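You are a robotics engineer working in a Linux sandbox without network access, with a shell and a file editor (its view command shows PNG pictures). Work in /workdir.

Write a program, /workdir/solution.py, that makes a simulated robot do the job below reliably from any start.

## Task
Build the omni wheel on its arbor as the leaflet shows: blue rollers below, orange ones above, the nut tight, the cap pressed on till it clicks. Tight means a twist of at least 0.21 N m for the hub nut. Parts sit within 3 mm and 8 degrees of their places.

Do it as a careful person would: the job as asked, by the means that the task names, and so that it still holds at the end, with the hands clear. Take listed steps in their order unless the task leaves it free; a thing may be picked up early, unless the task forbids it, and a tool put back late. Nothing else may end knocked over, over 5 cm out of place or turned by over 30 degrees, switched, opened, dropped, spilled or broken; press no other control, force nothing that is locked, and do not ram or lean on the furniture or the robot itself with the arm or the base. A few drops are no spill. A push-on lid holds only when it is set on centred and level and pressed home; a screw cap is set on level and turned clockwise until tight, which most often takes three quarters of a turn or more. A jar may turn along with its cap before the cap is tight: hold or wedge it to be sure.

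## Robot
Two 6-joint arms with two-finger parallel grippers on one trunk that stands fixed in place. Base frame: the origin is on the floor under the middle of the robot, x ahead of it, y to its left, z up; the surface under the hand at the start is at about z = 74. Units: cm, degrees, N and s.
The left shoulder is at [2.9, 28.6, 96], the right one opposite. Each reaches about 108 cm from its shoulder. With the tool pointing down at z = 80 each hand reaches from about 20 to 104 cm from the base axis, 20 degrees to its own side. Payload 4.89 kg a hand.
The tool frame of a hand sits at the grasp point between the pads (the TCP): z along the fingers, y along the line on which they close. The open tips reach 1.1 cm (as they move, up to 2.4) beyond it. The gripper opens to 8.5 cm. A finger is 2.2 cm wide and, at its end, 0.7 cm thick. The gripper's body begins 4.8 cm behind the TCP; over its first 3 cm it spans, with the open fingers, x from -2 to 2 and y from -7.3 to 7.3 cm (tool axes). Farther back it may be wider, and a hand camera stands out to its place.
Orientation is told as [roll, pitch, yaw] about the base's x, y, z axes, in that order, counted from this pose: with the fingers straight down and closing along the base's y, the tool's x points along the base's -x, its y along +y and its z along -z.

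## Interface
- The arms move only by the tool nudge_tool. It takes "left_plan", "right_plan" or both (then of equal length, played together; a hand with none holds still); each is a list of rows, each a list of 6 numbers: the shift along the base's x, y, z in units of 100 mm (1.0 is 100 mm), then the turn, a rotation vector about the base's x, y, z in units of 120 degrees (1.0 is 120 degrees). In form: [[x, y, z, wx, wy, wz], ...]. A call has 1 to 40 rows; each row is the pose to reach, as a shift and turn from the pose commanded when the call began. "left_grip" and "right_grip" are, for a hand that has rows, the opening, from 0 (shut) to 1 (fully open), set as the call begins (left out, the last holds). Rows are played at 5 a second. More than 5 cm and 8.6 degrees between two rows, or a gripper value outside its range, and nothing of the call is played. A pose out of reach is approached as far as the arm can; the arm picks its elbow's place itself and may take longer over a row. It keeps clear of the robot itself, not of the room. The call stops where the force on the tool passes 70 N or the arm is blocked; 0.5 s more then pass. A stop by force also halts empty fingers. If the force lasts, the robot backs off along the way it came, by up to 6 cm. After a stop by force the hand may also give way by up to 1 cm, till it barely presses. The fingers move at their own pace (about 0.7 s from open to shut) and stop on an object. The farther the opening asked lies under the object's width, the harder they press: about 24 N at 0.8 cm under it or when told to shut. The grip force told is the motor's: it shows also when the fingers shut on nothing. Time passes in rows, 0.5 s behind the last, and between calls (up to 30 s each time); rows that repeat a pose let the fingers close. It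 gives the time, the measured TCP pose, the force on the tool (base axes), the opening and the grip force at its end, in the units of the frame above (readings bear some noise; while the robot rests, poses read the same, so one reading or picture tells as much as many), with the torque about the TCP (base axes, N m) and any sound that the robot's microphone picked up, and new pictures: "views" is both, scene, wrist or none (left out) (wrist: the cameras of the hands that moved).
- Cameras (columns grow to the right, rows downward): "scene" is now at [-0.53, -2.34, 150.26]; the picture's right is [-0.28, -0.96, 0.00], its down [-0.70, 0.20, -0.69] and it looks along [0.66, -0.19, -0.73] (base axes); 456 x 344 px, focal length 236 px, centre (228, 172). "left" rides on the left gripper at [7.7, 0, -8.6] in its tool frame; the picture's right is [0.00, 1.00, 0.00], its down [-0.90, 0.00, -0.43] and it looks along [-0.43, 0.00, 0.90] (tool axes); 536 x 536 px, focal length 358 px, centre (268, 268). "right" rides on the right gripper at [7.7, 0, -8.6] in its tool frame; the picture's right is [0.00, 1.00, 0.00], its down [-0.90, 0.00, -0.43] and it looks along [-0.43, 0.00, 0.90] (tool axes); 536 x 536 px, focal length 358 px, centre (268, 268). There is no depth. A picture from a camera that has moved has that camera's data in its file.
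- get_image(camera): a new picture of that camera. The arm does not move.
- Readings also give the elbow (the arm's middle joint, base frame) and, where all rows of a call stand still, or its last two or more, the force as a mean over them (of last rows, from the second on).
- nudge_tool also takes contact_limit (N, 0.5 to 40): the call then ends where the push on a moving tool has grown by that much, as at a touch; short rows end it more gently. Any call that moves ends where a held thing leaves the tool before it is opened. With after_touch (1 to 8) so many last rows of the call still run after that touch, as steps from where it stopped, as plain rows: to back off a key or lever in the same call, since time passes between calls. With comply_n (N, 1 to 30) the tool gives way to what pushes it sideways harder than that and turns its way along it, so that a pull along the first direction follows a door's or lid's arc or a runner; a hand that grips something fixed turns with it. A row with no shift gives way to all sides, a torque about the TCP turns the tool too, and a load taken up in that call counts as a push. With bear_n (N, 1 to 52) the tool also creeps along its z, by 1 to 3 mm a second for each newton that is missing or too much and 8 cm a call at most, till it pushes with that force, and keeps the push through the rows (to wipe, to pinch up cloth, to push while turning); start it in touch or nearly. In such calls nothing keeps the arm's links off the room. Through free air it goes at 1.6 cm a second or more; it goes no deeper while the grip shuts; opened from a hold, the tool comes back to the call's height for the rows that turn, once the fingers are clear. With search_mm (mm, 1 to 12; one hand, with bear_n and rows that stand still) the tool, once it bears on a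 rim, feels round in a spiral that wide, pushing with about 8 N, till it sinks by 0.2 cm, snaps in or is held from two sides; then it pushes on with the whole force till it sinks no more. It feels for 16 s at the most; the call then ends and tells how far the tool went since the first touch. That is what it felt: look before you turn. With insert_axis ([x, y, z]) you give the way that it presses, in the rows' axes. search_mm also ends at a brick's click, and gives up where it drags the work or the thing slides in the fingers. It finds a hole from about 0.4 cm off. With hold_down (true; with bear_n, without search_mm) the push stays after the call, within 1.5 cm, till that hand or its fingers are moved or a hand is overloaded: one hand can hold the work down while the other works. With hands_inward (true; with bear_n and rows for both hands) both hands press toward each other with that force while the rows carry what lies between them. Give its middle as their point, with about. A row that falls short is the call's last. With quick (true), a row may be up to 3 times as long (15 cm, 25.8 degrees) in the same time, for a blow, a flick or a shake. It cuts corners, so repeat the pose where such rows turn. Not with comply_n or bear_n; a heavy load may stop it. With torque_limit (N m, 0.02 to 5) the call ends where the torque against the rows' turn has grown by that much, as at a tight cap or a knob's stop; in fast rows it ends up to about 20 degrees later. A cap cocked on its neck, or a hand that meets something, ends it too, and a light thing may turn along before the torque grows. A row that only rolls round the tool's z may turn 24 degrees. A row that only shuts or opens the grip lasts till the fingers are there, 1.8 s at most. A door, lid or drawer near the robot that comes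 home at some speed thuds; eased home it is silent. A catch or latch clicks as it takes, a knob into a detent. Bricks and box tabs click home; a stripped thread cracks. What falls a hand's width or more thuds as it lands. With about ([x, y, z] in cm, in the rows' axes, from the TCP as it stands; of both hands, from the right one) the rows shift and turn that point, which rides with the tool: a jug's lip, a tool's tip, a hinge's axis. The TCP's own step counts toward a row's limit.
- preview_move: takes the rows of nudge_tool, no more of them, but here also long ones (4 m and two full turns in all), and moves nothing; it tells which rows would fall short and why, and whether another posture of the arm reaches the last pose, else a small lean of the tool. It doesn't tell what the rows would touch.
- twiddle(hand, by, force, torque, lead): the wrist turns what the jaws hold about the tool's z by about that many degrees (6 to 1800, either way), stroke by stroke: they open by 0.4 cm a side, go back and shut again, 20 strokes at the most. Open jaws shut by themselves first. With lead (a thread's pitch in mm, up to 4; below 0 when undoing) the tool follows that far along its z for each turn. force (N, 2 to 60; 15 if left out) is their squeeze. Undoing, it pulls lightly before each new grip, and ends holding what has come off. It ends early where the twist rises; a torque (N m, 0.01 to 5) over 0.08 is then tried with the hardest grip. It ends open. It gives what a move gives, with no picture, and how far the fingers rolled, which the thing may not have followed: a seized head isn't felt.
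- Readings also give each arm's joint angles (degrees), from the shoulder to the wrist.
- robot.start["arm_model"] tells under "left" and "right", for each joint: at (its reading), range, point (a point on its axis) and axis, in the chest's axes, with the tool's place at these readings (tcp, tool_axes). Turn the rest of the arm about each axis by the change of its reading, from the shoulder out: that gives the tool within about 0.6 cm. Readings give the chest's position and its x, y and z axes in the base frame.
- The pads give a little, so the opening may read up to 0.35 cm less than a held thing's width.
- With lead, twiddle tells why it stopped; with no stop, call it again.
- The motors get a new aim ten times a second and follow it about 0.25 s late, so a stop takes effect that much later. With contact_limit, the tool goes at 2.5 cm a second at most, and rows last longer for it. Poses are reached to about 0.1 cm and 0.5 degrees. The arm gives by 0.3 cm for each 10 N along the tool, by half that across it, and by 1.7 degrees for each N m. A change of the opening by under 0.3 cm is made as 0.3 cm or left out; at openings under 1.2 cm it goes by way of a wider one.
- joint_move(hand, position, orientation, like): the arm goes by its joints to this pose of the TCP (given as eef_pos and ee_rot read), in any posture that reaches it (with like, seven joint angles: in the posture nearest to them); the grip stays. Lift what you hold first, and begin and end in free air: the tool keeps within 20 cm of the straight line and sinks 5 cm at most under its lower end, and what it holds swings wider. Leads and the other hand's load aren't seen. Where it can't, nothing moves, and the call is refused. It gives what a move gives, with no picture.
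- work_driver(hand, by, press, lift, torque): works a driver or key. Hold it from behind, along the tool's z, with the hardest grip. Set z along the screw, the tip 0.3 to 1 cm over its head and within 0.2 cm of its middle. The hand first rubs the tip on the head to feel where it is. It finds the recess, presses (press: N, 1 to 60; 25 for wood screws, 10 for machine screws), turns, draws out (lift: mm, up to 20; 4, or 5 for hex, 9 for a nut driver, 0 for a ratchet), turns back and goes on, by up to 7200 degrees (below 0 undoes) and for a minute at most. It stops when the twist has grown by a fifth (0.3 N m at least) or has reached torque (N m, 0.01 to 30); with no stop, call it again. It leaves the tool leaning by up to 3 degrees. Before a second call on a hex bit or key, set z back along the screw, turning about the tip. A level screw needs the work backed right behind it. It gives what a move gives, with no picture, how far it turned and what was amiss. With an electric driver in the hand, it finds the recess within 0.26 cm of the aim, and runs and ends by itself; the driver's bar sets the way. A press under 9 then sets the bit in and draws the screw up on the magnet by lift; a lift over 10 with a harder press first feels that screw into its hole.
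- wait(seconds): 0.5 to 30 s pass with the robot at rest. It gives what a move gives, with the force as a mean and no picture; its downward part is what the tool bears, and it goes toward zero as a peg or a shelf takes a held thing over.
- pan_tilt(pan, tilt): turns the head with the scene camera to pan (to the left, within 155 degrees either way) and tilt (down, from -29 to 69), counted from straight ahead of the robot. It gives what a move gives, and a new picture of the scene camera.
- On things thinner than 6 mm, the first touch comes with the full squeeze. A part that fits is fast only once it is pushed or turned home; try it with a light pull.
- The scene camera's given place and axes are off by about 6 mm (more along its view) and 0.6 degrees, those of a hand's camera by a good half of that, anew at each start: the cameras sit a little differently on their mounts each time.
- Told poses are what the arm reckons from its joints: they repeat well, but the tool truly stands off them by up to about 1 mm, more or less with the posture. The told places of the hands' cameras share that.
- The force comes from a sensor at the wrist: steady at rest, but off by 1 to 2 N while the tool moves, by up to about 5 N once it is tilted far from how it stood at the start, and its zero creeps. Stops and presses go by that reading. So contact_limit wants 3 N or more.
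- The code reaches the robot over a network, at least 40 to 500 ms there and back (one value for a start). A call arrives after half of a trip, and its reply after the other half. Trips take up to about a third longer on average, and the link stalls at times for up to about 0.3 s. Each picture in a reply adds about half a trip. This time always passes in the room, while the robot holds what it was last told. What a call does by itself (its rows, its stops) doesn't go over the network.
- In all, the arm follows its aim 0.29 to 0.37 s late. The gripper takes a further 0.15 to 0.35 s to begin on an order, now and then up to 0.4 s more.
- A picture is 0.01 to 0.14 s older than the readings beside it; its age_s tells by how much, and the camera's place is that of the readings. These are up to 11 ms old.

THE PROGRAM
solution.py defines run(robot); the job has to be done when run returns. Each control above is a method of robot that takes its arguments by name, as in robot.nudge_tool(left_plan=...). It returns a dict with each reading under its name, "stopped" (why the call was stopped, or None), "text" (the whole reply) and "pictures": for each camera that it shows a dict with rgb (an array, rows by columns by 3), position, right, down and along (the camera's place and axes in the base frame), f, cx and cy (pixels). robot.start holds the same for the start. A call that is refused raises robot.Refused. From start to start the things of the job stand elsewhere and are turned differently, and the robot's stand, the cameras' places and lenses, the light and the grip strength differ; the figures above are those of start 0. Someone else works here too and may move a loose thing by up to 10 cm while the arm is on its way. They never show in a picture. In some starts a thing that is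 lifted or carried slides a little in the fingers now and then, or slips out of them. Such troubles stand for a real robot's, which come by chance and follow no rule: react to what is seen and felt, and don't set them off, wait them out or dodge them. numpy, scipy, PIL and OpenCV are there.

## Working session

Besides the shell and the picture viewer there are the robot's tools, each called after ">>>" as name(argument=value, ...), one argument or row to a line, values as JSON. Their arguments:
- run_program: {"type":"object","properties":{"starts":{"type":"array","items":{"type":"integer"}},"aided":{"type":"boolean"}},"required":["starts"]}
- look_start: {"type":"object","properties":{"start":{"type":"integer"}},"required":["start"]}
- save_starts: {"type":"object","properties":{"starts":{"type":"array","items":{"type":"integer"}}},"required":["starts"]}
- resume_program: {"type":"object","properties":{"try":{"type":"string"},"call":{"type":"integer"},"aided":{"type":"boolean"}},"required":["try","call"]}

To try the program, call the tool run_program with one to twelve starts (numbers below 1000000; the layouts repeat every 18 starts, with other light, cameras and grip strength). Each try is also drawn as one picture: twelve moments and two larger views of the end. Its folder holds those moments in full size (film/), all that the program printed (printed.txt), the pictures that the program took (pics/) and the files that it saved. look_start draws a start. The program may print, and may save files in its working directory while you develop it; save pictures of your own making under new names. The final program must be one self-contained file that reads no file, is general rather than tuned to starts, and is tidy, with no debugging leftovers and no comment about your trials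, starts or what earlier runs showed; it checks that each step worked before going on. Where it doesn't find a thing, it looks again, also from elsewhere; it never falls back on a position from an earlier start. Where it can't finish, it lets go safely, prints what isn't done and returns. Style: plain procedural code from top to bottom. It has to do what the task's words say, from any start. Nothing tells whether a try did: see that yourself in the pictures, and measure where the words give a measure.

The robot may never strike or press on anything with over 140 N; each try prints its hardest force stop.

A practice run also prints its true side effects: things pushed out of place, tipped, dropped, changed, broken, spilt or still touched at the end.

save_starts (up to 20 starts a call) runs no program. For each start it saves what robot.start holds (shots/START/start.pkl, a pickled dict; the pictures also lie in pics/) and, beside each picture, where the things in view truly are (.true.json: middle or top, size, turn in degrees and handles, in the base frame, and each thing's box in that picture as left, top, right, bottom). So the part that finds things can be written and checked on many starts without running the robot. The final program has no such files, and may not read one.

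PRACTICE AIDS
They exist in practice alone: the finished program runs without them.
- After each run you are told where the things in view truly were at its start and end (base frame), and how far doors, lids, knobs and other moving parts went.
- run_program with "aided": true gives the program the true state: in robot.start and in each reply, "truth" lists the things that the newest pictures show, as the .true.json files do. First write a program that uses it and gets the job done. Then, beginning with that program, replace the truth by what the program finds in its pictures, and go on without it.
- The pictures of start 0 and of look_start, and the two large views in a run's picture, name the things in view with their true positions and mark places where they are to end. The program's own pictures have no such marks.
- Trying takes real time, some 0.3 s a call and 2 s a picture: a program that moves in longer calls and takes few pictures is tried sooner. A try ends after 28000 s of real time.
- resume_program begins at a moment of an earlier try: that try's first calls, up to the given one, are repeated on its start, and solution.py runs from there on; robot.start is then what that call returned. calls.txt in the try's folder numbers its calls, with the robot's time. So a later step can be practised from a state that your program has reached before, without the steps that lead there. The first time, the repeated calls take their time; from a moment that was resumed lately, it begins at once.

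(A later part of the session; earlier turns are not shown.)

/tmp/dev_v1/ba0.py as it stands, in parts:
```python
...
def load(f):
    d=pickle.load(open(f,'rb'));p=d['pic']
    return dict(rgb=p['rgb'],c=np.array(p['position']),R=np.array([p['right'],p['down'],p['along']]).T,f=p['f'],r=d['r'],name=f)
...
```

```bash
cd /workdir; cp solution.py dev/final_v3.py; ls runs/034_start94 runs/034_start94/film | head -40; ls runs/034_start94/pics | tail -8; sed -n 421,860p solution.py
```

```text
runs/034_start94:
calls.txt
film
film.png
pics
printed.txt
solution.py

runs/034_start94/film:
00_0s.png
01_36s.png
02_62s.png
03_99s.png
04_131s.png
05_195s.png
06_247s.png
07_352s.png
08_442s.png
09_628s.png
10_798s.png
11_897s.png
372_right.json
372_right.png
378_right.json
378_right.png
380_right.json
380_right.png
383_right.json
383_right.png
        normals = shape["tangents"][~shape["low"]] @ axes.T @ [1j, -1, 0]
        return shape["points"][~shape["low"]] @ axes.T, normals ** 2 / len(normals)
    corners = shape.get("hull", shape["cloud"]) @ axes.T
    outline = cv2.convexHull(corners[:, :2].astype(np.float32))
    points = lattice(*np.abs(corners).max(0)[:2] + 1, GRID).reshape(-1, 3) + UP * np.median(corners[:, 2])
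    depth = np.array([cv2.pointPolygonTest(outline, tuple(point[:2]), True) for point in points])
    inside, around = depth > 0, (depth < -0.3) & (depth > -0.9)
    return points, inside / inside.sum() - 0.7 * around / around.sum()


def matches(kind, views, area, lifts, leans=(LEVEL,)):
    """Rough poses of the things of a kind in an area (a frame with half sizes), the best match first."""
    shape, fields, poses = SHAPES[kind], {}, []
    by_edges, radius = shape["colour"] in GREYS, np.linalg.norm(shape["cloud"][:, :2], axis=1).max()
    size = int(radius / GRID) + 7
    grid = placed(lattice(*np.add(area["half"], size * GRID), GRID), area) * [1, 1, 0]
    best, which = np.zeros(grid.shape[:2]), np.zeros(grid.shape[:2], int)
    for lean, yaw in product(leans, shape["yaws"]):
        axes, tilt = turned(lean) @ turned(yaw * UP), np.radians(np.linalg.norm(lean))
        points, weights = stencil(shape, axes)
        cells = np.clip(np.round(points[:, :2] / GRID).astype(int) + size, 0, 2 * size)
        levels = np.round(points[:, 2] / 0.8)
        for lift in lifts:
            height, score = state.floor + lift + shape["rest"] * np.cos(tilt) + radius * np.sin(tilt), -0.01 * lift
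            for level in set(levels):
                layer = round((height + points[levels == level, 2].mean()) / GRID)
                if layer not in fields:
                    fields[layer] = lay_out(views, grid + layer * GRID * UP, shape["colour"])
                kernel = np.zeros((2 * size + 1,) * 2, complex)
                np.add.at(kernel, tuple(cells[levels == level].T[::-1]), weights[levels == level])
                pairs = zip(fields[layer], (kernel.real, kernel.imag))
                score += sum(cv2.filter2D(field, -1, part) for field, part in pairs if part.any())
            which[score > best], best = len(poses), np.maximum(best, score)
            poses.append((height, area["R"] @ axes))
    best, which, grid = (array[size:-size, size:-size] for array in (best, which, grid))
    found = []
    while len(found) < 8 and best.max() > (0.1 if by_edges else 0.3):
        at = np.unravel_index(best.argmax(), best.shape)
        height, axes = poses[which[at]]
        found.append({"kind": kind, "p": grid[at] + height * UP, "R": axes, "score": best[at]})
        best[np.linalg.norm(grid - grid[at], axis=2) < 0.75 * radius + 0.7] = 0
    return [thing for thing in found if has_colour(thing, views)]


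# ---------------------------------------------------------------- moving

DOWN = np.diag([-1.0, 1.0, -1.0])    # tool axes with the fingers straight down
REACH = 81.0           # greatest distance from the shoulder to the end of the forearm
SIDE_ROOM = 9.5        # how far that end may go beyond the mat's right edge, toward the wall
MAX_YAW = 130          # how far the hand is turned either way


def attitude(yaw, lean=LEVEL):
    """Tool axes: fingers down, turned by yaw, then leaned by a level rotation vector."""
    return turned(lean) @ turned(yaw * UP) @ DOWN


def lean_and_yaw(axes):
    """The lean and the yaw from which attitude() makes these tool axes."""
    pivot = np.cross(-UP, axes[:, 2])
    lean = pivot / max(np.linalg.norm(pivot), 1e-9) * np.degrees(np.arccos(min(1.0, -axes[2, 2])))
    return lean, bearing(-(turned(-lean) @ axes)[:, 0])


def overreach(pose):
    """By how much a tool pose would take the forearm's end too far out, and too far to the right."""
    wrist = pose["p"] - 24.2 * pose["R"][:, 2] - state.shoulder
    across = heading(bearing(wrist) - np.degrees(np.arcsin(13.3 / np.linalg.norm(wrist[:2]))) + 90)
    link = np.cross(across, pose["R"][:, 2])
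    end = wrist + 10 * link / np.linalg.norm(link) - 13.3 * across
    beside = (state.mat["p"] - state.shoulder - end) @ state.mat["R"][:, 1] - state.mat["half"][1]
    return np.linalg.norm(end) - REACH, beside - SIDE_ROOM


def within_reach(pose, pivot):
    """The pose, leaned about pivot toward the robot and away from the wall as far as the arm needs it."""
    leans = turned(heading(bearing(pivot - state.shoulder) - 90)), turned(-state.mat["R"][:, 0])
    for _ in range(50):
        excess = overreach(pose)
        if max(excess) <= 0:
            break
        lean = leans[np.argmax(excess)]
        pose = {"p": pivot + lean @ (pose["p"] - pivot), "R": lean @ pose["R"]}
    return pose


def shifted(pose, shift):
    return dict(pose, p=pose["p"] + shift)


def turn_between(first, last):
    return Rotation.from_matrix(last["R"] @ first["R"].T).as_rotvec(degrees=True)


def reading(name):
    return np.array(state.reply["right_" + name], float)


def read_pose():
    turn = Rotation.from_euler("xyz", reading("ee_rot"), degrees=True).as_matrix()
    return {"p": reading("eef_pos"), "R": turn @ DOWN}


def between(first, last, pace):
    """Poses that lead from first to last in even steps, without turning the wrist through its end."""
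    first, last = (np.hstack([pose["p"], *lean_and_yaw(pose["R"])]) for pose in (first, last))
    turn = np.linalg.norm((last - first)[3:6]) + abs(last[6] - first[6])
    count = int(max(1, np.ceil(np.linalg.norm((last - first)[:3]) / pace), np.ceil(turn / 8)))
    return [{"p": row[:3], "R": attitude(row[6], row[3:6])} for row in np.linspace(first, last, count + 1)[1:]]


def listen(reply):
    """Notes from the sounds in a reply whether the cap has clicked on or popped off again; gives the reply."""
    for sound in re.findall(r"snap|click|pop", " ".join(re.findall(r"heard:.*", reply["text"]))):
        state.clicked = sound != "pop"
    return reply


def move(*poses, pace=4.0, opening=None, rest=0, **options):
    """Leads the tool through the poses at pace cm a row; tells whether it got there."""
    path = [state.tool]
    for pose in poses:
        path += between(path[-1], pose, pace)
    path = path[1:] + path[-1:] * rest
    if opening is not None:
        options["right_grip"] = opening / 8.5
    while path:
        start, part, path = state.tool, path[:30], path[30:]
        rows = [[*(pose["p"] - start["p"]) / 10, *turn_between(start, pose) / 120] for pose in part]
        state.reply = listen(state.robot.nudge_tool(right_plan=rows, **options))
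        state.tool, line = part[-1], part[-1]["p"] - start["p"]
        if state.reply["stopped"] and "contact_limit" in options:
            state.tool = shifted(start, line * (line @ (reading("eef_pos") - start["p"])) / (line @ line))
            return False
        if state.reply["stopped"] or "out of reach" in state.reply["text"]:
            state.tool = read_pose()
            return False
    return True


def look(*poses, rest=1, **options):
    """Moves, then takes a picture with the hand's camera, whose pose also corrects the reckoned pose."""
    move(*poses, rest=rest, **options)
    view = make_view(listen(state.robot.get_image(camera="right"))["pictures"]["right"], float(reading("opening")))
    drift = np.clip(view["p"] - state.tool["p"], -0.15, 0.15)
    twist = np.clip(turn_between(state.tool, view), -0.4, 0.4)
    state.tool = {"p": view["p"] - 0.75 * drift, "R": turned(-0.75 * twist) @ view["R"]}
    return view


def viewpoint(target, distance, yaw, lean=LEVEL):
    """Tool pose from which the camera sees target a little off the picture's middle, away from the fingers."""
    axes, aim = attitude(yaw, lean), MOUNT_PLACE + distance * np.array([-0.28, 0.0, 0.96])
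    return within_reach({"p": target - axes @ aim, "R": axes}, target)


# ---------------------------------------------------------------- the bench

PARTS = {"blue": 5, "carrier": 1, "orange": 5, "cover": 1, "washer": 1, "nut": 1, "cap": 1}
BENCH = 74.2           # about the height of the mat, until it is measured
LIFTS = (0.0, 0.6, 1.2)    # how far over the mat a loose part may rest
LEANS = [tilt * heading(way) for tilt, step in ((12, 60), (23, 36), (34, 30)) for way in range(0, 360, step)]
STEEP_LEANS = [tilt * heading(90) for tilt in (45, 56, 67, 78)]    # of a disc that stands against the wheel


class Unfinished(Exception):
    """The job cannot be carried on."""


def name_of(kind):
    return kind + " roller" if kind in ROLLERS else kind


def outline_mat(green, grid):
    """Frame and half sizes of the largest green patch, with x across the bench; None unless it is mat-sized."""
    patches = cv2.morphologyEx(np.uint8(green), cv2.MORPH_OPEN, np.ones((3, 3)))
    count, labels, stats, _ = cv2.connectedComponentsWithStats(patches)
    if count < 2:
        return None
    points = grid[labels == 1 + stats[1:, cv2.CC_STAT_AREA].argmax()]
    middle, _, angle = cv2.minAreaRect(points[:, :2].astype(np.float32))
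    mat = upright("mat", [*middle, state.floor], wrapped(angle, 90))
    mat["half"] = np.abs((points - mat["p"]) @ mat["R"]).max(0)[:2]
    return mat if mat["half"].min() > 10 else None


def find_mat():
    """Finds the green mat roughly with the head camera."""
    for pan in (None, -20, 10, -45, 40):
        reply = state.robot.start if pan is None else state.robot.pan_tilt(pan=pan, tilt=46)
        picture, grid = reply["pictures"]["scene"], lattice(50, 80, 0.5) + [75, 0, state.floor]
        local = (grid - picture["position"]) @ np.array([picture["right"], picture["down"], picture["along"]]).T
        pixels = local[..., :2] / np.maximum(local[..., 2:], 1) * picture["f"] + [picture["cx"], picture["cy"]]
        hsv = cv2.cvtColor(sample(picture["rgb"].astype(np.float32), pixels) / 255, cv2.COLOR_RGB2HSV)
        state.mat = outline_mat(mask({"hsv": hsv, "masks": {}}, "mat"), grid)
        if state.mat:
            return
    raise Unfinished("the mat was not found")


def overview(yaw=0):
    """Pictures of the whole mat and the bench around it."""
    x, y = state.mat["half"] * [0.5, 0.72]
    targets = placed(np.array([(-x, -y, 0), (-x, 0, 0), (-x, y, 0), (x, y, 0), (x, 0, 0), (x, -y, 0)]), state.mat)
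    rise = max(0, state.floor + 17 - state.tool["p"][2])
    move(within_reach(shifted(state.tool, rise * UP), state.tool["p"]), opening=8.5)
    return [look(viewpoint(target, 35, yaw)) for target in targets]


def recognise(kind, views, area, lifts=LIFTS, leans=(LEVEL,)):
    """The things of a kind that the views bear out, the best match first."""
    found = []
    for thing in matches(kind, views, area, lifts, leans):
        if not found or thing["score"] > 0.55 * found[0]["score"]:
            thing = refine(thing, views, doubt_about(kind), (9, 6, 4, 3, 2))
            if confirmed(thing, views, 0.4 if SHAPES[kind]["colour"] in GREYS else 0.15):
                found.append(thing)
    return found


def doubt_about(kind):
    """How far off a rough pose may be, along and about the thing's own axes."""
    if kind in ROLLERS:
        return [0.5, 0.5, 0.5, 0, 6, 10]
    return [0.5, 0.5, 0.5, 2, 2, 5 if len(SHAPES[kind]["yaws"]) > 1 else 0]


def trace_mat(views):
    """Corrects the mat's outline by the hand camera's views."""
    grid = placed(lattice(*state.mat["half"] + 10, GRID), state.mat)
    state.mat = outline_mat(lay_out(views, grid, "mat")[0] > 0.5, grid) or state.mat


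def calibrate_on(wheel):
    """Looks at the lower carrier from all round and fits its pose together with the camera's mount."""
    sides = [(0, 15), (0, -20), (-65, 0), (-125, -20), (-90, 18), (65, 0), (125, -20), (90, 18)]
    views = [look(viewpoint(wheel["p"], 23, yaw, pitch * heading(yaw - 90))) for yaw, pitch in sides]
    state.lens_place, state.lens_axes = MOUNT_PLACE, MOUNT_AXES
    wheel = refine(wheel, views[:2], [0.7, 0.7, 0.7, 0, 0, 4], (14, 10, 7, 5))
    for limit, reaches in ((65, (20, 14, 10, 7, 5, 3, 2)), (90, (10, 7, 5, 3, 2)), (125, (10, 7, 5, 3, 2, 2))):
        chosen = [view for view, (yaw, _) in zip(views, sides) if abs(yaw) <= limit]
        wheel = refine(wheel, chosen, [1, 1, 1, 0, 0, 4], reaches, calibrate=True)
    return wheel


def find_wheel():
    """Finds the lower carrier on its arbor; gives the pictures of the bench."""
    for yaw in (0, 30, -30):
        views = overview(yaw)
        trace_mat(views)
        for wheel in matches("arbor", views, state.mat, [0.0])[:2]:
            state.wheel = calibrate_on(wheel)
            if state.wheel["support"] > 0.55:
                state.floor = state.mat["p"][2] = state.wheel["p"][2] - SHAPES["arbor"]["rest"]
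                trace_mat(views)
                return views
    raise Unfinished("the lower carrier was not found on its arbor")


def doubtful(thing):
    """Whether a part has been looked for at that place more than once in vain."""
    return sum(apart(thing, old) < 1 and old["kind"] == thing["kind"] for old in state.missed) > 1


def take_stock(views, margin):
    """Notes where the loose parts lie: on the mat or up to margin beside it, else on the wheel or leaning."""
    bench = dict(shifted(state.mat, -state.mat["R"][:, 0]), half=state.mat["half"] + [3.5, margin])
    on_wheel, heights = dict(state.wheel, half=(6, 6)), np.arange(2.5, 10, 0.7)
    state.loose = []
    for kind, count in PARTS.items():
        missing = count - sum(thing["kind"] == kind for thing in state.built)
        found = [thing for thing in recognise(kind, views, bench) if apart(thing, state.wheel) > 5] if missing else []
        if sum(not doubtful(thing) for thing in found) < missing:
            found += recognise(kind, views, on_wheel, heights)
            if SHAPES[kind]["colour"] in GREYS:
                found += recognise(kind, views, bench, [0.0], LEANS)
                found += recognise(kind, views, on_wheel, heights[:8], LEANS)
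                for way in range(0, 360, 18) if kind in DISCS else []:
                    beside = dict(upright(kind, state.wheel["p"] + 7 * heading(way), way), half=(2, 2.4))
                    found += recognise(kind, views, beside, [0.0], STEEP_LEANS)
                found.sort(key=lambda thing: -thing["support"])
        found.sort(key=doubtful)
        state.loose += found[:missing]


def survey():
    """Finds the wheel, the loose parts, and the fixtures that the fingers have to keep clear of."""
    find_mat()
    views = find_wheel()
    take_stock(views, 7)
    under = [("foot", state.wheel)] + [("stand", thing) for thing in state.loose
                                       if thing["kind"] == "washer" and thing["p"][2] > state.floor + 1]
    yaw = bearing(state.mat["R"][:, 0])
    state.fixtures = [upright(kind, [*thing["p"][:2], state.floor], yaw) for kind, thing in under]
    state.fixtures += recognise("rack", views, state.mat, [0.0])[:2]


def search_for(kind):
    """Looks over the bench anew, from several sides if need be, until a loose part of a kind is known."""
    for yaw in (0, 110, -110):
        if not any(thing["kind"] == kind for thing in state.loose):
            take_stock(overview(yaw), 14)
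    if not any(thing["kind"] == kind for thing in state.loose):
        raise Unfinished(f"no loose {name_of(kind)} was found")


# ---------------------------------------------------------------- keeping clear

HEADROOM = 2.9         # how high over the mat the hand travels at least: clear of a loose part, wherever it lies


def others(things, *but):
    return [thing for thing in things if all(thing is not other for other in but)]


def obstacles(near, *but):
    """Points on all that is known to stand about, and on a fence that keeps the hand off what is round the mat."""
    things = [state.wheel, *state.fixtures, *state.built, *others(state.loose, *but)]
    along, height = lattice(45, 15, 0.8).reshape(-1, 3).T[:2] + [[0], [15]]
    back = max(state.mat["half"][0] + 0.5, relative(near, state.mat)["p"][0] + 3) + 0.45 * height
    sides = [np.c_[along / 2, np.full(len(along), side * (state.mat["half"][1] + 13.5)), height] for side in (-1, 1)]
    fence = placed(np.vstack([np.c_[back, along, height], *sides]), state.mat)
    return np.vstack([fence] + [placed(SHAPES[thing["kind"]]["cloud"], thing) for thing in things])


def hand_boxes(least, most):
    """The hand, with its jaws anywhere between two openings, and its load, as boxes that run back without end.

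    A box is its range along the tool's x, its range to either side along y, and its front along z.
    """
    tip = tip_depth(least)
    boxes = [(-1.1, 1.1, least / 2, most / 2 + 0.75, tip), (-0.8, 0.8, least / 2, most / 2 + 1.4, tip - 0.7),
             (-2, 2, least / 2, most / 2 + 3.1, tip - 3.8), (-2, 2, 0, 7.3, -4.8), (-6, 10.5, 0, 4.5, -7.5)]
    if state.held:
        x, y, z = placed(SHAPES[state.held["kind"]]["cloud"], state.held).T
        boxes.append((x.min(), x.max(), 0, np.abs(y).max(), z.max()))
    return np.array(boxes)


def clearance(pose, boxes, points):
    """Least distance between the hand's boxes and the points."""
    x, y, z = ((points - pose["p"]) @ pose["R"]).T
    x0, x1, y0, y1, front = boxes.T[..., None]
    gaps = (x - np.clip(x, x0, x1)) ** 2 + (np.abs(y) - np.clip(np.abs(y), y0, y1)) ** 2 + np.maximum(z - front, 0) ** 2
    return np.sqrt(gaps.min(initial=99))


def in_sight(thing, pose, points):
    """Whether none of the points stands between a thing and the camera of a tool pose."""
    line, offsets = placed(MOUNT_PLACE, pose) - thing["p"], points - thing["p"]
    along = offsets @ line / np.linalg.norm(line)
    return not np.any((along > 1.5) & ((offsets ** 2).sum(1) - along ** 2 < 0.6 ** 2))


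def lowest(pose, boxes):
    """Height of the lowest corner of the hand's boxes."""
    corners = [(x, side * y, front) for x0, x1, _, y, front in boxes for x in (x0, x1) for side in (-1, 1)]
    return placed(np.array(corners), pose)[:, 2].min()


def raised(pose, height):
    pose = shifted(pose, UP * max(0.0, height - pose["p"][2]))
    return within_reach(pose, pose["p"])


def clear_height(pose, boxes, points):
    """The least height, from the pose's own up, at which the hand passes over the points."""
    points = points[np.linalg.norm((points - pose["p"])[:, :2], axis=1) < 20]
    for height in state.floor + np.arange(5.5, 21):
        over = raised(pose, height)
        if lowest(over, boxes) > state.floor + HEADROOM and clearance(over, boxes, points) > 1.3:
            break
    return over["p"][2]


def forward(place):
    """How far a place lies in front of the mat's middle, toward the edge of the bench."""
    return max(0.0, (state.mat["p"] - place) @ state.mat["R"][:, 0])


def course_to(goal):
    """Close poses from the tool's to goal. In front, a roller is held end on to the edge, lest it fall and roll off."""
    line = [state.tool] + between(state.tool, goal, 2.0)
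    if state.held and state.held["kind"] in ROLLERS:
        end_on = tool_for(state.mat, DOWN)["R"]
        front = [dict(pose, R=end_on) for pose in line if forward(pose["p"]) > 2]
        line = line[:1]
        for station in front[:1] + front[-1:] + [goal]:
            line += between(line[-1], station, 2.0)
    return line


def way_to(goal):
    """Poses that lead up, over all that stands about, and down to goal; a load is carried low and slowly."""
    boxes, points = hand_boxes(1.0, state.held["width"] if state.held else 8.5), obstacles(goal)
    line = course_to(goal)
    if state.held:
        line[1:-1] = [dict(pose, p=pose["p"] * [1, 1, 0]) for pose in line[1:-1]]
    needs, steps = np.array([clear_height(pose, boxes, points) for pose in line]), np.arange(len(line))
    stride = 1 if state.held else 2
    heights = (needs - 3 * np.maximum(np.abs(steps[:, None] - steps) - stride, 0)).max(1)
    path = [raised(pose, height) for pose, height in zip(line, heights)]
    return [path[0], *path[:-1:stride], path[-1], path[-1], goal]


def backed(pose, distance):
    """The tool pose drawn back along the fingers."""
    return shifted(pose, -distance * pose["R"][:, 2])


# ---------------------------------------------------------------- picking up and laying down

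GRIPS = {  # width between the jaws, and how far the finger tips go beyond the thing's origin
    "blue": (2.0, 0.5), "orange": (2.0, 0.5), "carrier": (3.91, 0.66), "cover": (3.91, 0.66),
    "washer": (3.4, 0.42), "nut": (2.96, 0.8), "cap": (1.8, 0.35),
}
LEVELS = ((0, 0), (0.16, 0.2))    # how much higher up a grip may be taken, and at what cost
BARREL_LEVELS = ((0, 0), (0.15, 0.08), (0.3, 0.25))
FACE_LEVELS = ((1.0, 0), (1.15, 0.15))    # on a barrel's end faces, over the forks of a rack
HIGHEST = 0.75         # a grip that is planned higher up than this is lowered by touch
PITCHES = (0, -10, 10, -19, 19, -27, 27, -35, 35)
TILTS = [(0, pitch, 0.15 * bool(pitch) + 0.006 * abs(pitch)) for pitch in PITCHES]    # the tool's roll, pitch and cost
BARREL_TILTS = [(roll, pitch, cost + 0.005 * abs(roll)) for roll in (0, -8, 8, -15, 15) for _, pitch, cost in TILTS]
MAX_LEAN = 38          # how far the hand is leaned from the vertical
CLOSING_IN = (16, 11, 7, 4, 2, 2)    # how far, in pixels, edges are looked for from one round of a fit to the next


def hold(cost, yaw, shift, width, tilts=TILTS, levels=LEVELS[:1]):
    """One way to take a thing: the tool's yaw from the thing's, its shift in its own axes, and what may be varied."""
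    return SimpleNamespace(cost=cost, yaw=yaw, shift=shift, width=width, tilts=tilts, levels=levels)


def holds_on_roller(width):
    """Across the barrel, by the axle's ends, or by the barrel's end faces."""
    for x, yaw in product(0.35 * np.arange(-4, 5), (0, 180)):
        yield hold(0.15 * bool(x) + 0.15 * x * x, yaw, (x, 0, 0), width, BARREL_TILTS, BARREL_LEVELS)
    for x, yaw in product(0.4 * np.arange(-2, 3), (-90, 90)):
        yield hold(0.2 + 0.25 * x * x, yaw, (x, 0, 0), AXLE)
    for yaw in (-90, 90):
        yield hold(0.3, yaw, (0, 0, 0), BARREL, TILTS[:5], FACE_LEVELS)
```

```bash
cd /workdir; sed -n 861,1321p solution.py
```

```text
def holds_on_disc(kind, width):
    """By the five-sided hub or, for a disc that stands steeply, by the hub from aslant or by the plate's rim."""
    first_lobe, plate = 36 * (kind == "carrier"), SHAPES[kind]["rest"] - 0.325
    for way, side in product(range(0, 360, 72), (-1, 1)):
        yield hold(0, way + 90 * side, (0, 0.205 * side, 0), width, TILTS, LEVELS)
        for pitch in (-45, 45, -55, 55, -65, 65):
            shift = (np.copysign(0.5, pitch), 0.205 * side, 0)
            yield hold(0.15, way + 90 * side, shift, width, [(0, pitch, 0.006 * abs(pitch))], [(0.25, 0)])
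        for _, pitch, cost in TILTS:
            shift = (0, plate * side, -4.6) @ turned([0, pitch, 0])
            yield hold(0.1, first_lobe + way - 90 * side, shift, 0.85, [(90 * side, pitch, cost)])


def holds_on(thing):
    """The ways in which the jaws can take a thing."""
    width, slant = GRIPS[thing["kind"]][0], np.degrees(np.arccos(min(1.0, thing["R"][2, 2])))
    if thing["kind"] in ROLLERS:
        return holds_on_roller(width)
    if thing["kind"] in DISCS:
        return holds_on_disc(thing["kind"], width)
    if slant > 45:    # a toppled part is taken from as near its top as the hand can lean
        tilts = [(0, side * (slant - lean), 0.5 - 0.017 * lean) for lean in (0, 12, 19, 26, 33) for side in (-1, 1)]
        return [hold(0, yaw, (x, 0, 0), width, tilts) for yaw in range(0, 360, 10) for x in (0, -0.45, 0.45)]
    return [hold(0, yaw, (0, 0, 0), width, TILTS, LEVELS) for yaw in range(0, 360, 15)]


def grips_on(thing):
    """The tool poses, with width, opening and cost, in which the arm can take a thing."""
    for way in holds_on(thing):
        for roll, pitch, price in way.tilts:
            axes = thing["R"] @ attitude(way.yaw) @ turned([roll, 0, 0]) @ turned([0, pitch, 0])
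            depth = tip_depth(way.width) - GRIPS[thing["kind"]][1]
            grip = backed({"p": thing["p"] + axes @ way.shift, "R": axes, "width": way.width}, depth)
            wrist = abs(bearing(-axes[:, 0]))
            if wrist <= MAX_YAW and -axes[2, 2] >= np.cos(np.radians(MAX_LEAN)) and max(overreach(grip)) <= 0:
                for (higher, more), closer in product(way.levels, (0, 0.6)):
                    cost = way.cost + price + more + 0.15 * closer + 0.0004 * wrist
                    opening, sink = way.width + 1.4 - closer, max(0, higher - HIGHEST)
                    yield dict(backed(grip, higher), opening=opening, cost=cost, sink=sink)


def alike(grip, other):
    return apart(grip, other) < 1 and abs(grip["R"][:, 1] @ other["R"][:, 1]) > 0.94


def plan_grip(thing, *ignored):
    """The grip, with its merit, that leaves the hand the most room and a view of the thing at the least cost."""
    shape, best = SHAPES[thing["kind"]], {"merit": -np.inf}
    outer = shape["cloud"][np.linalg.norm(shape["cloud"][:, :2], axis=1) > 2.4]
    points = np.vstack([obstacles(thing, thing, *ignored), placed(outer, thing)])
    distance = np.linalg.norm(points - thing["p"], axis=1)
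    points = points[(distance < 7) | (distance < 22) & (points[:, 2] > thing["p"][2] + 0.5)]
    floor = np.clip(thing["p"][2] - shape["rest"], state.floor - 0.2, state.floor)
    for grip in sorted(grips_on(thing), key=lambda grip: grip["cost"]):
        if 0.5 - grip["cost"] > best["merit"]:
            boxes = hand_boxes(grip["width"], grip["opening"])
            room = min(clearance(grip, boxes, points), 0.3 + 2 * (lowest(grip, boxes) - floor), 0.5)
            failed = sum(alike(grip, old) for old in state.failed_grips)
            blind = not in_sight(thing, backed(grip, 5), points)
            merit = room - grip["cost"] - (room < 0.03) - 0.25 * failed - 0.5 * blind
            best = max(best, dict(grip, merit=merit), key=lambda plan: plan["merit"])
    return best


def settled(thing):
    """The thing set level on the mat, if it is all on the mat and nearly in that pose; else None."""
    shape, axis = SHAPES[thing["kind"]], thing["R"][:, 0 if thing["kind"] in ROLLERS else 2]
    level = upright(thing["kind"], [*thing["p"][:2], state.floor + shape["rest"]], bearing(thing["R"][:, 0]))
    spread = np.abs((placed(shape["faces"], level) - state.mat["p"]) @ state.mat["R"]).max(0)[:2]
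    slope = abs(axis[2]) if thing["kind"] in ROLLERS else np.linalg.norm(axis - UP)
    lying = abs(thing["p"] - level["p"])[2] < 0.25 and slope < 0.09
    return level if lying and all(spread < state.mat["half"]) else None


def mouth_votes(cap, view):
    """How many of the cap's ends in a picture look as they should, less those that do not: only its mouth is dark."""
    value, sight = view["hsv"][..., 2], eye(view)[0] - cap["p"]
    body = np.median(sample(value, project(view, placed(SHAPES["cap"]["faces"], cap))))
    facing = sight @ cap["R"][:, 2] / np.linalg.norm(sight)
    end = lattice(0.2, 0.2, 0.2).reshape(-1, 3) + np.sign(facing) * CAP * UP
    dark = sample(value, project(view, placed(end, cap))).min() < (0.35 + 0.35 * abs(facing)) * body
    return (abs(facing) > 0.12) * (1 if dark == (facing < 0) else -1)


def posture_of(cap, views):
    """The cap as it lies: upright, on its side or on its head."""
    postures = [LEVEL, 180 * heading(0)] + [90 * heading(way) for way in range(0, 360, 45)]
    fits = [refine(dict(cap, R=turned(lean)), views, [0.5, 0.5, 0.5, 12, 12, 0], CLOSING_IN) for lean in postures]
    votes = [(fit["R"][2, 2] > 0.9) + sum(mouth_votes(fit, view) for view in views) for fit in fits]
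    best = fits[np.argmax([fit["support"] + 0.1 * vote for fit, vote in zip(fits, votes)])]
    return best if best["R"][2, 2] < 0.96 else dict(best, R=np.eye(3))


def follow(thing, view, turning=True):
    """A resting thing's place and, with turning, its yaw, fitted anew to one picture."""
    return refine(thing, [view], [0.4, 0.4, 0.01, 0, 0, turning * doubt_about(thing["kind"])[5]], (14, 9, 6, 4, 2, 2))


def let_go(spare=0.7, distance=4.0):
    """Opens the jaws a little and draws the hand back."""
    move(state.tool, rest=3, opening=min(8.5, float(reading("opening")) + spare))
    state.held = None
    move(backed(state.tool, distance), pace=1.0)


def pick_up(kind):
    """Takes the handiest loose part of a kind, or first a part that lies in its way.

    Tells whether the part that was asked for sits in the hand so that it can be fitted.
    """
    search_for(kind)
    grip, thing = max(((plan_grip(thing), thing) for thing in state.loose if thing["kind"] == kind),
                      key=lambda pair: pair[0]["merit"])
    for other in others(state.loose, thing) if grip["merit"] < -0.15 else []:
        if apart(other, thing) < 10 and other["kind"] != "washer":
            aside = plan_grip(other)
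            if min(aside["merit"], plan_grip(thing, other)["merit"]) > grip["merit"] + 0.25:
                take(other, aside)
                return False
    if "p" not in grip:
        raise Unfinished(f"the {name_of(kind)} lies where the hand cannot take it")
    return take(thing, grip)


def take(known, grip):
    """Looks at a part from two sides and grasps it; tells whether it sits in the hand so that it can be fitted."""
    yaw, points = lean_and_yaw(grip["R"])[1], obstacles(known, known)
    yaws = yaw - np.copysign(1, yaw) * np.array([75, -75, 130, 45])
    poses = [viewpoint(known["p"], 24, yaw) for yaw in yaws[np.abs(yaws) <= MAX_YAW]]
    side = look(*way_to(max(poses, key=lambda pose: in_sight(known, pose, points))), opening=8.5)
    above = look(*way_to(backed(grip, 5)), opening=grip["opening"])
    thing = posture_of(known, [side, above]) if known["kind"] == "cap" else known
    thing = refine(thing, [side, above], doubt_about(thing["kind"]), CLOSING_IN)
    level = settled(thing)
    thing = follow(level or thing, above)
    state.loose = others(state.loose, known)
    if confirmed(thing, [above]):
        grip = plan_grip(thing)
        if "p" in grip and grasp(thing, grip):
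            return held_true(bool(level))
    else:
        state.missed.append(known)
    print(f"The {name_of(known['kind'])} could not be taken where it was seen last.")
    state.failed_grips += [grip] * ("p" in grip)
    state.loose = []
    return False


def grasp(thing, grip):
    """Goes down on a thing by touch (on a thin one right to the mat), shuts the jaws and tells whether it is held."""
    turning = np.linalg.norm(turn_between(state.tool, grip)) > 8
    move(*way_to(backed(grip, 5)) if turning else [], backed(grip, 3), opening=grip["opening"])
    thin = lowest(grip, hand_boxes(grip["width"], grip["opening"])) < state.floor
    grip = backed(grip, -0.45 if thin else -grip["sink"])
    for back in (0.4, 0.12):
        if move(grip, pace=0.25, contact_limit=4):
            break
        move(backed(state.tool, back))
    if np.linalg.norm(state.tool["p"] - grip["p"]) < 0.5:
        view = look(state.tool, rest=4, opening=0)
        thing = follow(thing, view, turning=thing["kind"] in DISCS)
        if abs(view["opening"] - grip["width"]) < 0.45 and (thing["support"] > 0.3 or has_colour(thing, [view])):
            state.held = dict(relative(thing, view), width=grip["width"])
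            state.held["outline"] = held_outline(view)
            return True
    let_go(grip["opening"] - reading("opening"), 5)
    return False


def held_true(from_mat):
    """Whether the held part sits square and deep enough between the jaws for its place on the wheel."""
    held = state.held
    if held["kind"] in ROLLERS:
        return from_mat and abs(held["R"][0, 0]) > 0.997 and abs(held["p"][0]) < 0.25 and held["p"][2] < 2.35
    return held["R"][2, 2] < (-0.75 if held["kind"] in DISCS else -0.997)


def held_outline(view):
    """Where some marks on the held part appear in a picture of the hand's camera."""
    seen = refine(absolute(state.held, view), [view], [0.3, 0.3, 0.3, 5, 5, 5], (12, 8, 5, 3, 2))
    if seen["kind"] in ROLLERS:
        marks = [[-1.5, 0, 0], [1.5, 0, 0]]
    else:
        marks = [[3, 0, 0], [0, 3, 0]] if seen["kind"] in DISCS else [[0, 0, 0]]
    return project(view, placed(np.array(marks), seen))


def still_held():
    """Whether the jaws still have the part's width between them."""
    if state.held and reading("opening") < state.held["width"] - 0.7:
        print(f"The {name_of(state.held['kind'])} has slipped out of the fingers.")
        state.held, state.loose = None, []
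    return bool(state.held)


def tool_for(seat, axes):
    """The tool pose nearest to the given axes that puts the held part in its seat, as far as the hand can lean."""
    held, own = state.held, 0 if state.held["kind"] in ROLLERS else 2
    has, wanted = axes @ held["R"][:, own], seat["R"][:, own]
    if held["kind"] in ROLLERS and has @ wanted < 0:
        wanted = -wanted
    lean, yaw = lean_and_yaw(Rotation.align_vectors(wanted, has)[0].as_matrix() @ axes)
    axes = attitude(yaw, lean * MAX_LEAN / max(MAX_LEAN, np.linalg.norm(lean)))
    if held["kind"] in DISCS:
        axes = turned(UP * wrapped(bearing(seat["R"][:, 0]) - bearing(axes @ held["R"][:, 0]), 72)) @ axes
    return {"p": seat["p"] - axes @ held["p"], "R": axes}


def lay_down():
    """Lays the held part on a free spot of the mat, from where it can be taken anew."""
    kind, width = state.held["kind"], state.held["width"]
    radius = np.linalg.norm(SHAPES[kind]["cloud"][:, :2], axis=1).max()
    boxes, points, plans = hand_boxes(width, width + 1.4)[:-1], obstacles(state.mat), []
    hold = tool_for(upright(kind, SHAPES[kind]["rest"] * UP, 0), DOWN)
    lift = max(0, -placed(SHAPES[kind]["cloud"], absolute(state.held, hold))[:, 2].min())
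    for spot in placed(lattice(*state.mat["half"] - max(4, radius - 1.5), 1.5).reshape(-1, 3), state.mat):
        pose, near = shifted(hold, spot + lift * UP), points[np.abs(points - spot).max(1) < 15]
        handy = sum(max(overreach(shifted(each, 2 * UP))) < -1 for each in (pose, {"p": spot + 2 * UP, "R": DOWN}))
        free = np.linalg.norm((near - spot)[:, :2], axis=1).min(initial=99) - radius
        room = min(clearance(pose, boxes, near), free, 2.5)
        plans.append((room + handy - 0.03 * forward(spot) - 0.01 * apart(pose, state.tool), pose))
    pose = max(plans, key=lambda plan: plan[0])[1]
    move(*way_to(shifted(pose, 2.5 * UP)))
    if still_held():
        move(shifted(pose, -0.4 * UP), pace=0.15, contact_limit=3)
        laid = absolute(state.held, pose)
        state.loose = state.loose + [upright(kind, laid["p"], bearing(laid["R"][:, 0]))] if lift < 1 else []
        let_go()


# ---------------------------------------------------------------- building the wheel

TRIES = 12             # how often a part may be picked up
NUT_TORQUE = 0.3       # N m
THREAD = 1.5           # the stud's pitch in mm
HEIGHTS = {  # the origins of the stacked parts over the lower carrier's top
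    "carrier": DECK, "cover": 3.65, "washer": 3.95, "nut": 4.95, "cap": 5.78,
}


def carry_to(pose, deck):
    """Carries the held part to a pose near the wheel and looks at both.

    Gives the deck as it is seen from there, or None if the part has slid in the fingers or out of them.
    """
    view = look(*way_to(pose))
    if not still_held():
        return None
    if np.abs(held_outline(view) - state.held["outline"]).max() > 4:
        print(f"The {name_of(state.held['kind'])} has slid in the fingers.")
        return None
    above = [thing for thing in state.built if thing["kind"] in ROLLERS and thing["p"][2] > deck["p"][2] - 1]
    view = without(view, above + [absolute(state.held, view)])
    return refine(deck, [view], [0.05, 0.05, 0.005, 0, 0, 0.7], (4, 3, 2, 2))


def height_over(seat):
    """How far the held part stands over its seat."""
    return placed(state.held["p"], read_pose())[2] - seat["p"][2]


def pocket(kind, deck, angle):
    """A roller's seat in the pocket at an angle of a deck, and tool axes that lean away from the stud there."""
    outward = bearing(deck["R"][:, 0]) + angle
    seat = upright(kind, deck["p"] + SEAT_RADIUS * heading(outward) - SEAT_DEPTH * UP, outward + 90)
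    return seat, attitude(wrapped(outward + 90, 180), 14 * heading(outward + 90))


def feel_into_pocket(seat, axes):
    """Lowers the held roller till its axle is in the slots, shifting it by where it touches; tells whether it is in."""
    pose = tool_for(seat, axes)
    along = iter((0.08, -0.08, 0.16, -0.16, 0.04, -0.04, 0.24, -0.24))
    across = iter((0.1, -0.1, 0.22, -0.22, 0.4, -0.4))
    shift = [0.0, 0.0, 0.0]
    while None not in shift and still_held():
        aim = shifted(pose, seat["R"] @ shift)
        move(shifted(aim, 1.5 * UP), pace=0.6)
        move(shifted(aim, -0.15 * UP), pace=0.09, contact_limit=3)
        height = height_over(seat)
        if height < 0.42:
            return still_held()
        move(shifted(state.tool, UP * (1.5 - height)), pace=0.6)
        if height > 0.85:
            shift[0] = next(along, None)
        else:
            shift[1] = next(across, None)
    return False


def fit_roller(kind, deck, angle):
    """Puts a roller into the pocket at an angle of a deck."""
    for _ in range(TRIES):
        seen = pick_up(kind) and carry_to(shifted(tool_for(*pocket(kind, deck, angle)), 3 * UP), deck)
        if seen and feel_into_pocket(*pocket(kind, seen, angle)):
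            let_go()
            state.built.append(pocket(kind, seen, angle)[0])
            return
        if still_held():
            lay_down()
    raise Unfinished(f"one of the {kind} rollers would not go into its pocket")


def look_round(thing):
    """Pictures of a part of the wheel from three sides."""
    yaws = np.copysign(90, lean_and_yaw(state.tool["R"])[1]) * np.array([1, 0, -1])
    return [look(*way_to(viewpoint(thing["p"], 22, yaw, 8 * heading(yaw - 90))), opening=8.5) for yaw in yaws]


def found_in(seat, views):
    """The part as the views show it, if it sits in its seat; else None."""
    thing = refine(seat, views, doubt_about(seat["kind"]), (7, 5, 3, 2, 2))
    return thing if confirmed(thing, views) and np.abs(thing["p"] - seat["p"]).max() < 0.25 else None


def fill_row(kind, deck, first):
    """Puts a roller into each of a deck's five pockets, the first of which lies at the given angle."""
    earlier, empty = list(state.built), first + 72 * np.arange(5)
    seats = {angle: pocket(kind, deck, angle)[0] for angle in empty}
    for _ in range(4):
        for angle in empty:
            fit_roller(kind, deck, angle)
        views = look_round(deck)
        empty = [angle for angle, seat in seats.items() if not found_in(seat, views)]
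        state.built = earlier + [seat for angle, seat in seats.items() if angle not in empty]
        if not empty:
            return
        state.loose = []
    raise Unfinished(f"the {kind} rollers are not all in their pockets")


def lower_onto_stud(kind, deck, stop):
    """Takes a part and lowers it over the stud by touch, until it is less than stop over its seat.

    Gives that seat with the part still in the hand, or None with the hand empty.
    """
    seat = dict(shifted(state.wheel, HEIGHTS[kind] * UP), kind=kind)
    over = UP * (STUD_TOP + SHAPES[kind]["rest"] + 1 - HEIGHTS[kind])
    pose = pick_up(kind) and min((tool_for(seat, attitude(yaw)) for yaw in (0, 45, -45, 90, -90)),
                                 key=lambda pose: max(*overreach(shifted(pose, over)), 0))
    seen = pose and carry_to(shifted(pose, over - 4 * pose["R"][:, 0] * [1, 1, 0]), deck)
    if seen:
        seat = upright(kind, [*seen["p"][:2], seat["p"][2]], bearing(seen["R"][:, 0]))
        pose = tool_for(seat, pose["R"])
        move(shifted(pose, over), pace=1.5, rest=1)
        for pushes in range(5):
            if pushes:
                search = {"search_mm": 4, "insert_axis": [0, 0, -1]} if pushes > 1 or height_over(seat) > 1 else {}
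                move(state.tool, rest=4, bear_n=10, **search)
                state.tool = read_pose()
                pose = shifted(pose, (placed(state.held["p"], state.tool) - placed(state.held["p"], pose)) * [1, 1, 0])
                move(shifted(pose, UP * height_over(seat)))
            move(shifted(pose, -0.2 * UP), pace=0.2, contact_limit=3)
            if not still_held() or height_over(seat) < stop:
                return seat if state.held else None
        move(shifted(pose, over), pace=1.0)
    if still_held():
        lay_down()
    return None


def note_built(seat):
    """Takes the hand off a part and looks whether it sits in its seat; gives it as built, or None."""
    let_go(0.7, 6)
    thing = found_in(seat, look_round(seat))
    if thing:
        thing["p"][2] = seat["p"][2]
        state.built.append(thing)
    else:
        state.loose = []
    return thing


def stack(kind, deck):
    """Puts the middle carrier, the cover, the washer or the cap on the wheel; gives it as it lies there."""
    for _ in range(TRIES):
        seat = lower_onto_stud(kind, deck, 0.17 if kind in DISCS else 0.4)
        thing = seat and note_built(seat)
        if thing:
            return thing
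    raise Unfinished(f"the {kind} would not go onto the wheel")


def run_nut_down(seat):
    """Screws the nut on in short runs, setting the open jaws low round it after each; tells whether it came tight."""
    low = seat["p"] + UP * (tip_depth(GRIPS["nut"][0]) - GRIPS["nut"][1] + 0.15)
    for _ in range(20):
        state.reply = state.robot.twiddle(hand="right", by=300, force=15, torque=NUT_TORQUE, lead=THREAD)
        state.tool = read_pose()
        if "torque asked" in (state.reply["stopped"] or ""):
            return True
        move(state.tool, rest=2, opening=4.4)
        move({"p": low, "R": attitude(lean_and_yaw(state.tool["R"])[1])}, pace=0.5)
    return False


def screw_on_nut(deck):
    """Sets the nut on the stud, screws it down tight and looks whether it sits on the washer."""
    for _ in range(TRIES):
        seat = lower_onto_stud("nut", deck, 1.3)
        if seat:
            tight = run_nut_down(seat)
            if note_built(seat) and tight:
                return
            break
    raise Unfinished("the nut was not screwed down tight")


def press_on_cap(deck):
    """Sets the cap on the stud and presses it till it clicks with the shut finger tips, which cannot pull it off."""
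    state.clicked = False
    cap = stack("cap", deck)
    for force in (35, 42, 50):
        move(*way_to({"p": cap["p"] + UP * (CAP + tip_depth(0) + 0.6), "R": DOWN}), opening=0)
        move(state.tool, rest=10, bear_n=force)
        state.tool = read_pose()
        move(backed(state.tool, 4), pace=1.0)
        if state.clicked:
            return
    state.built.pop()
    raise Unfinished("the cap did not click")


def begin(robot):
    """Sets up what is known at the start and moves the left hand out of the way."""
    start = robot.start
    state.robot, state.reply = robot, start
    state.tool, state.held, state.clicked = read_pose(), None, False
    state.mat, state.floor = None, BENCH
    state.built, state.loose, state.fixtures, state.missed, state.failed_grips = [], [], [], [], []
    state.shoulder = start["chest position"] + start["arm_model"]["right"]["point"][0] @ np.array(start["chest axes"])
    state.lens_place, state.lens_axes = MOUNT_PLACE, MOUNT_AXES
    aside = max(0, 40 - start["left_eef_pos"][1])
    robot.nudge_tool(left_plan=[[0, aside / 100 * step, 0, 0, 0, 0] for step in range(1, 11)])


def withdraw():
    """Lays down what is still in the hand and lifts the hand clear."""
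    if still_held():
        lay_down()
    if state.mat:
        move(raised(backed(state.tool, 3), state.floor + 25))


def run(robot):
    begin(robot)
    try:
        survey()
        fill_row("blue", state.wheel, 0)
        carrier = stack("carrier", state.wheel)
        fill_row("orange", carrier, 36)
        cover = stack("cover", carrier)
        stack("washer", cover)
        screw_on_nut(cover)
        press_on_cap(cover)
        print("The wheel is built: the nut is tight and the cap has clicked on.")
    except (Unfinished, robot.Refused) as trouble:
        left = [kind for kind, count in PARTS.items() if sum(thing["kind"] == kind for thing in state.built) < count]
        print(f"Not finished: {trouble}. Still to be fitted: {', '.join(map(name_of, left))}.")
    withdraw()
```

View /workdir/runs/034_start94/film.png

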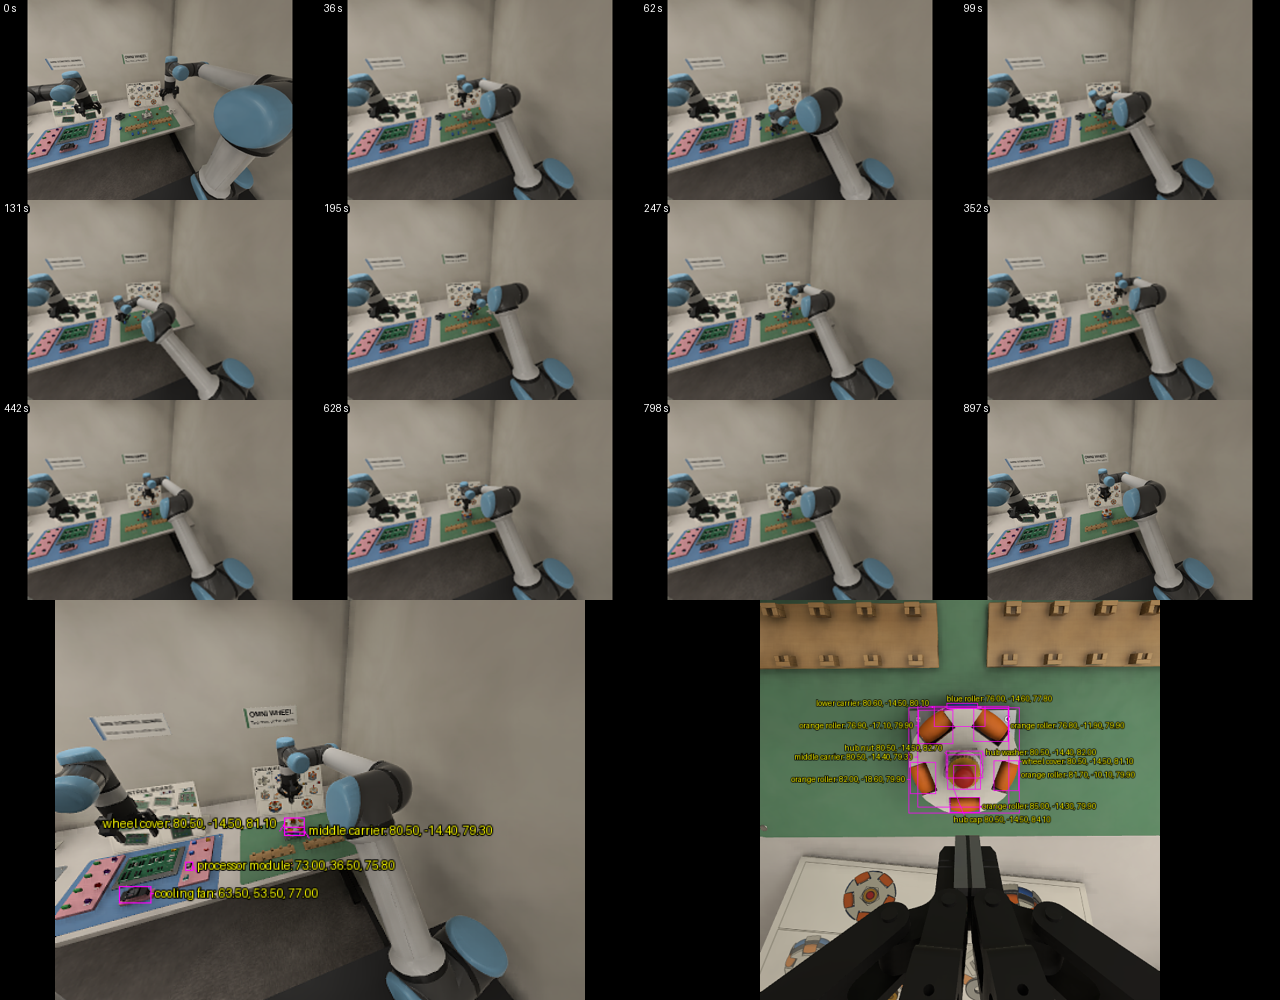

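```bash
cd /workdir; cat > dev/ends.py <<'EOF'
import sys, glob, json, numpy as np, cv2
centres = {93:(80.5,-24.5),94:(80.5,-14.5),95:(80.5,-24.5),97:(75.5,-14.5),99:(70.5,-14.5),101:(80.5,-14.5),103:(80.5,-14.5)}
rows=[]
for s,(x,y) in centres.items():
    pics=sorted(glob.glob(f'runs/034_start{s}/pics/*_right.png'))
    row=[]
    for p in pics[-3:]:
        j=json.load(open(p[:-4]+'.json')); im=cv2.imread(p)
        l=(np.array([x,y,79.5])-j['position'])@np.array([j['right'],j['down'],j['along']]).T
        u,v=l[:2]/l[2]*j['f']+[j['cx'],j['cy']]
        c=cv2.getRectSubPix(im,(220,220),(float(u),float(v)))
        c=cv2.resize(c,(260,260),interpolation=cv2.INTER_CUBIC)
        cv2.putText(c,str(s),(4,16),0,0.6,(0,255,255),2)
        row.append(c)
    rows.append(np.hstack(row))
rows.append(np.zeros_like(rows[0]))
cv2.imwrite('view/ends034.png',np.hstack([np.vstack(rows[:4]),np.vstack(rows[4:])]))
EOF
python3 dev/ends.py; tail -12 runs/034_start94/calls.txt | cut -c1-260; grep -n twiddle runs/034_start94/calls.txt | tail -2 | cut -c1-400; for s in $(seq 93 104); do cmp -s solution.py runs/034_start$s/solution.py && echo -n "$s same; "; done
```

```text
325 870.9 s nudge_tool
326 873.0 s nudge_tool
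327 877.4 s nudge_tool
328 877.5 s get_image
329 881.9 s nudge_tool
330 882.0 s get_image
331 886.4 s nudge_tool
332 886.4 s get_image
333 891.5 s nudge_tool
334 894.4 s nudge_tool
335 895.9 s nudge_tool
336 897.3 s nudge_tool
301:301 798.2 s twiddle
304:304 825.5 s twiddle
93 same; 94 same; 95 same; 96 same; 97 same; 98 same; 99 same; 100 same; 101 same; 102 same; 103 same; 104 same; 
```

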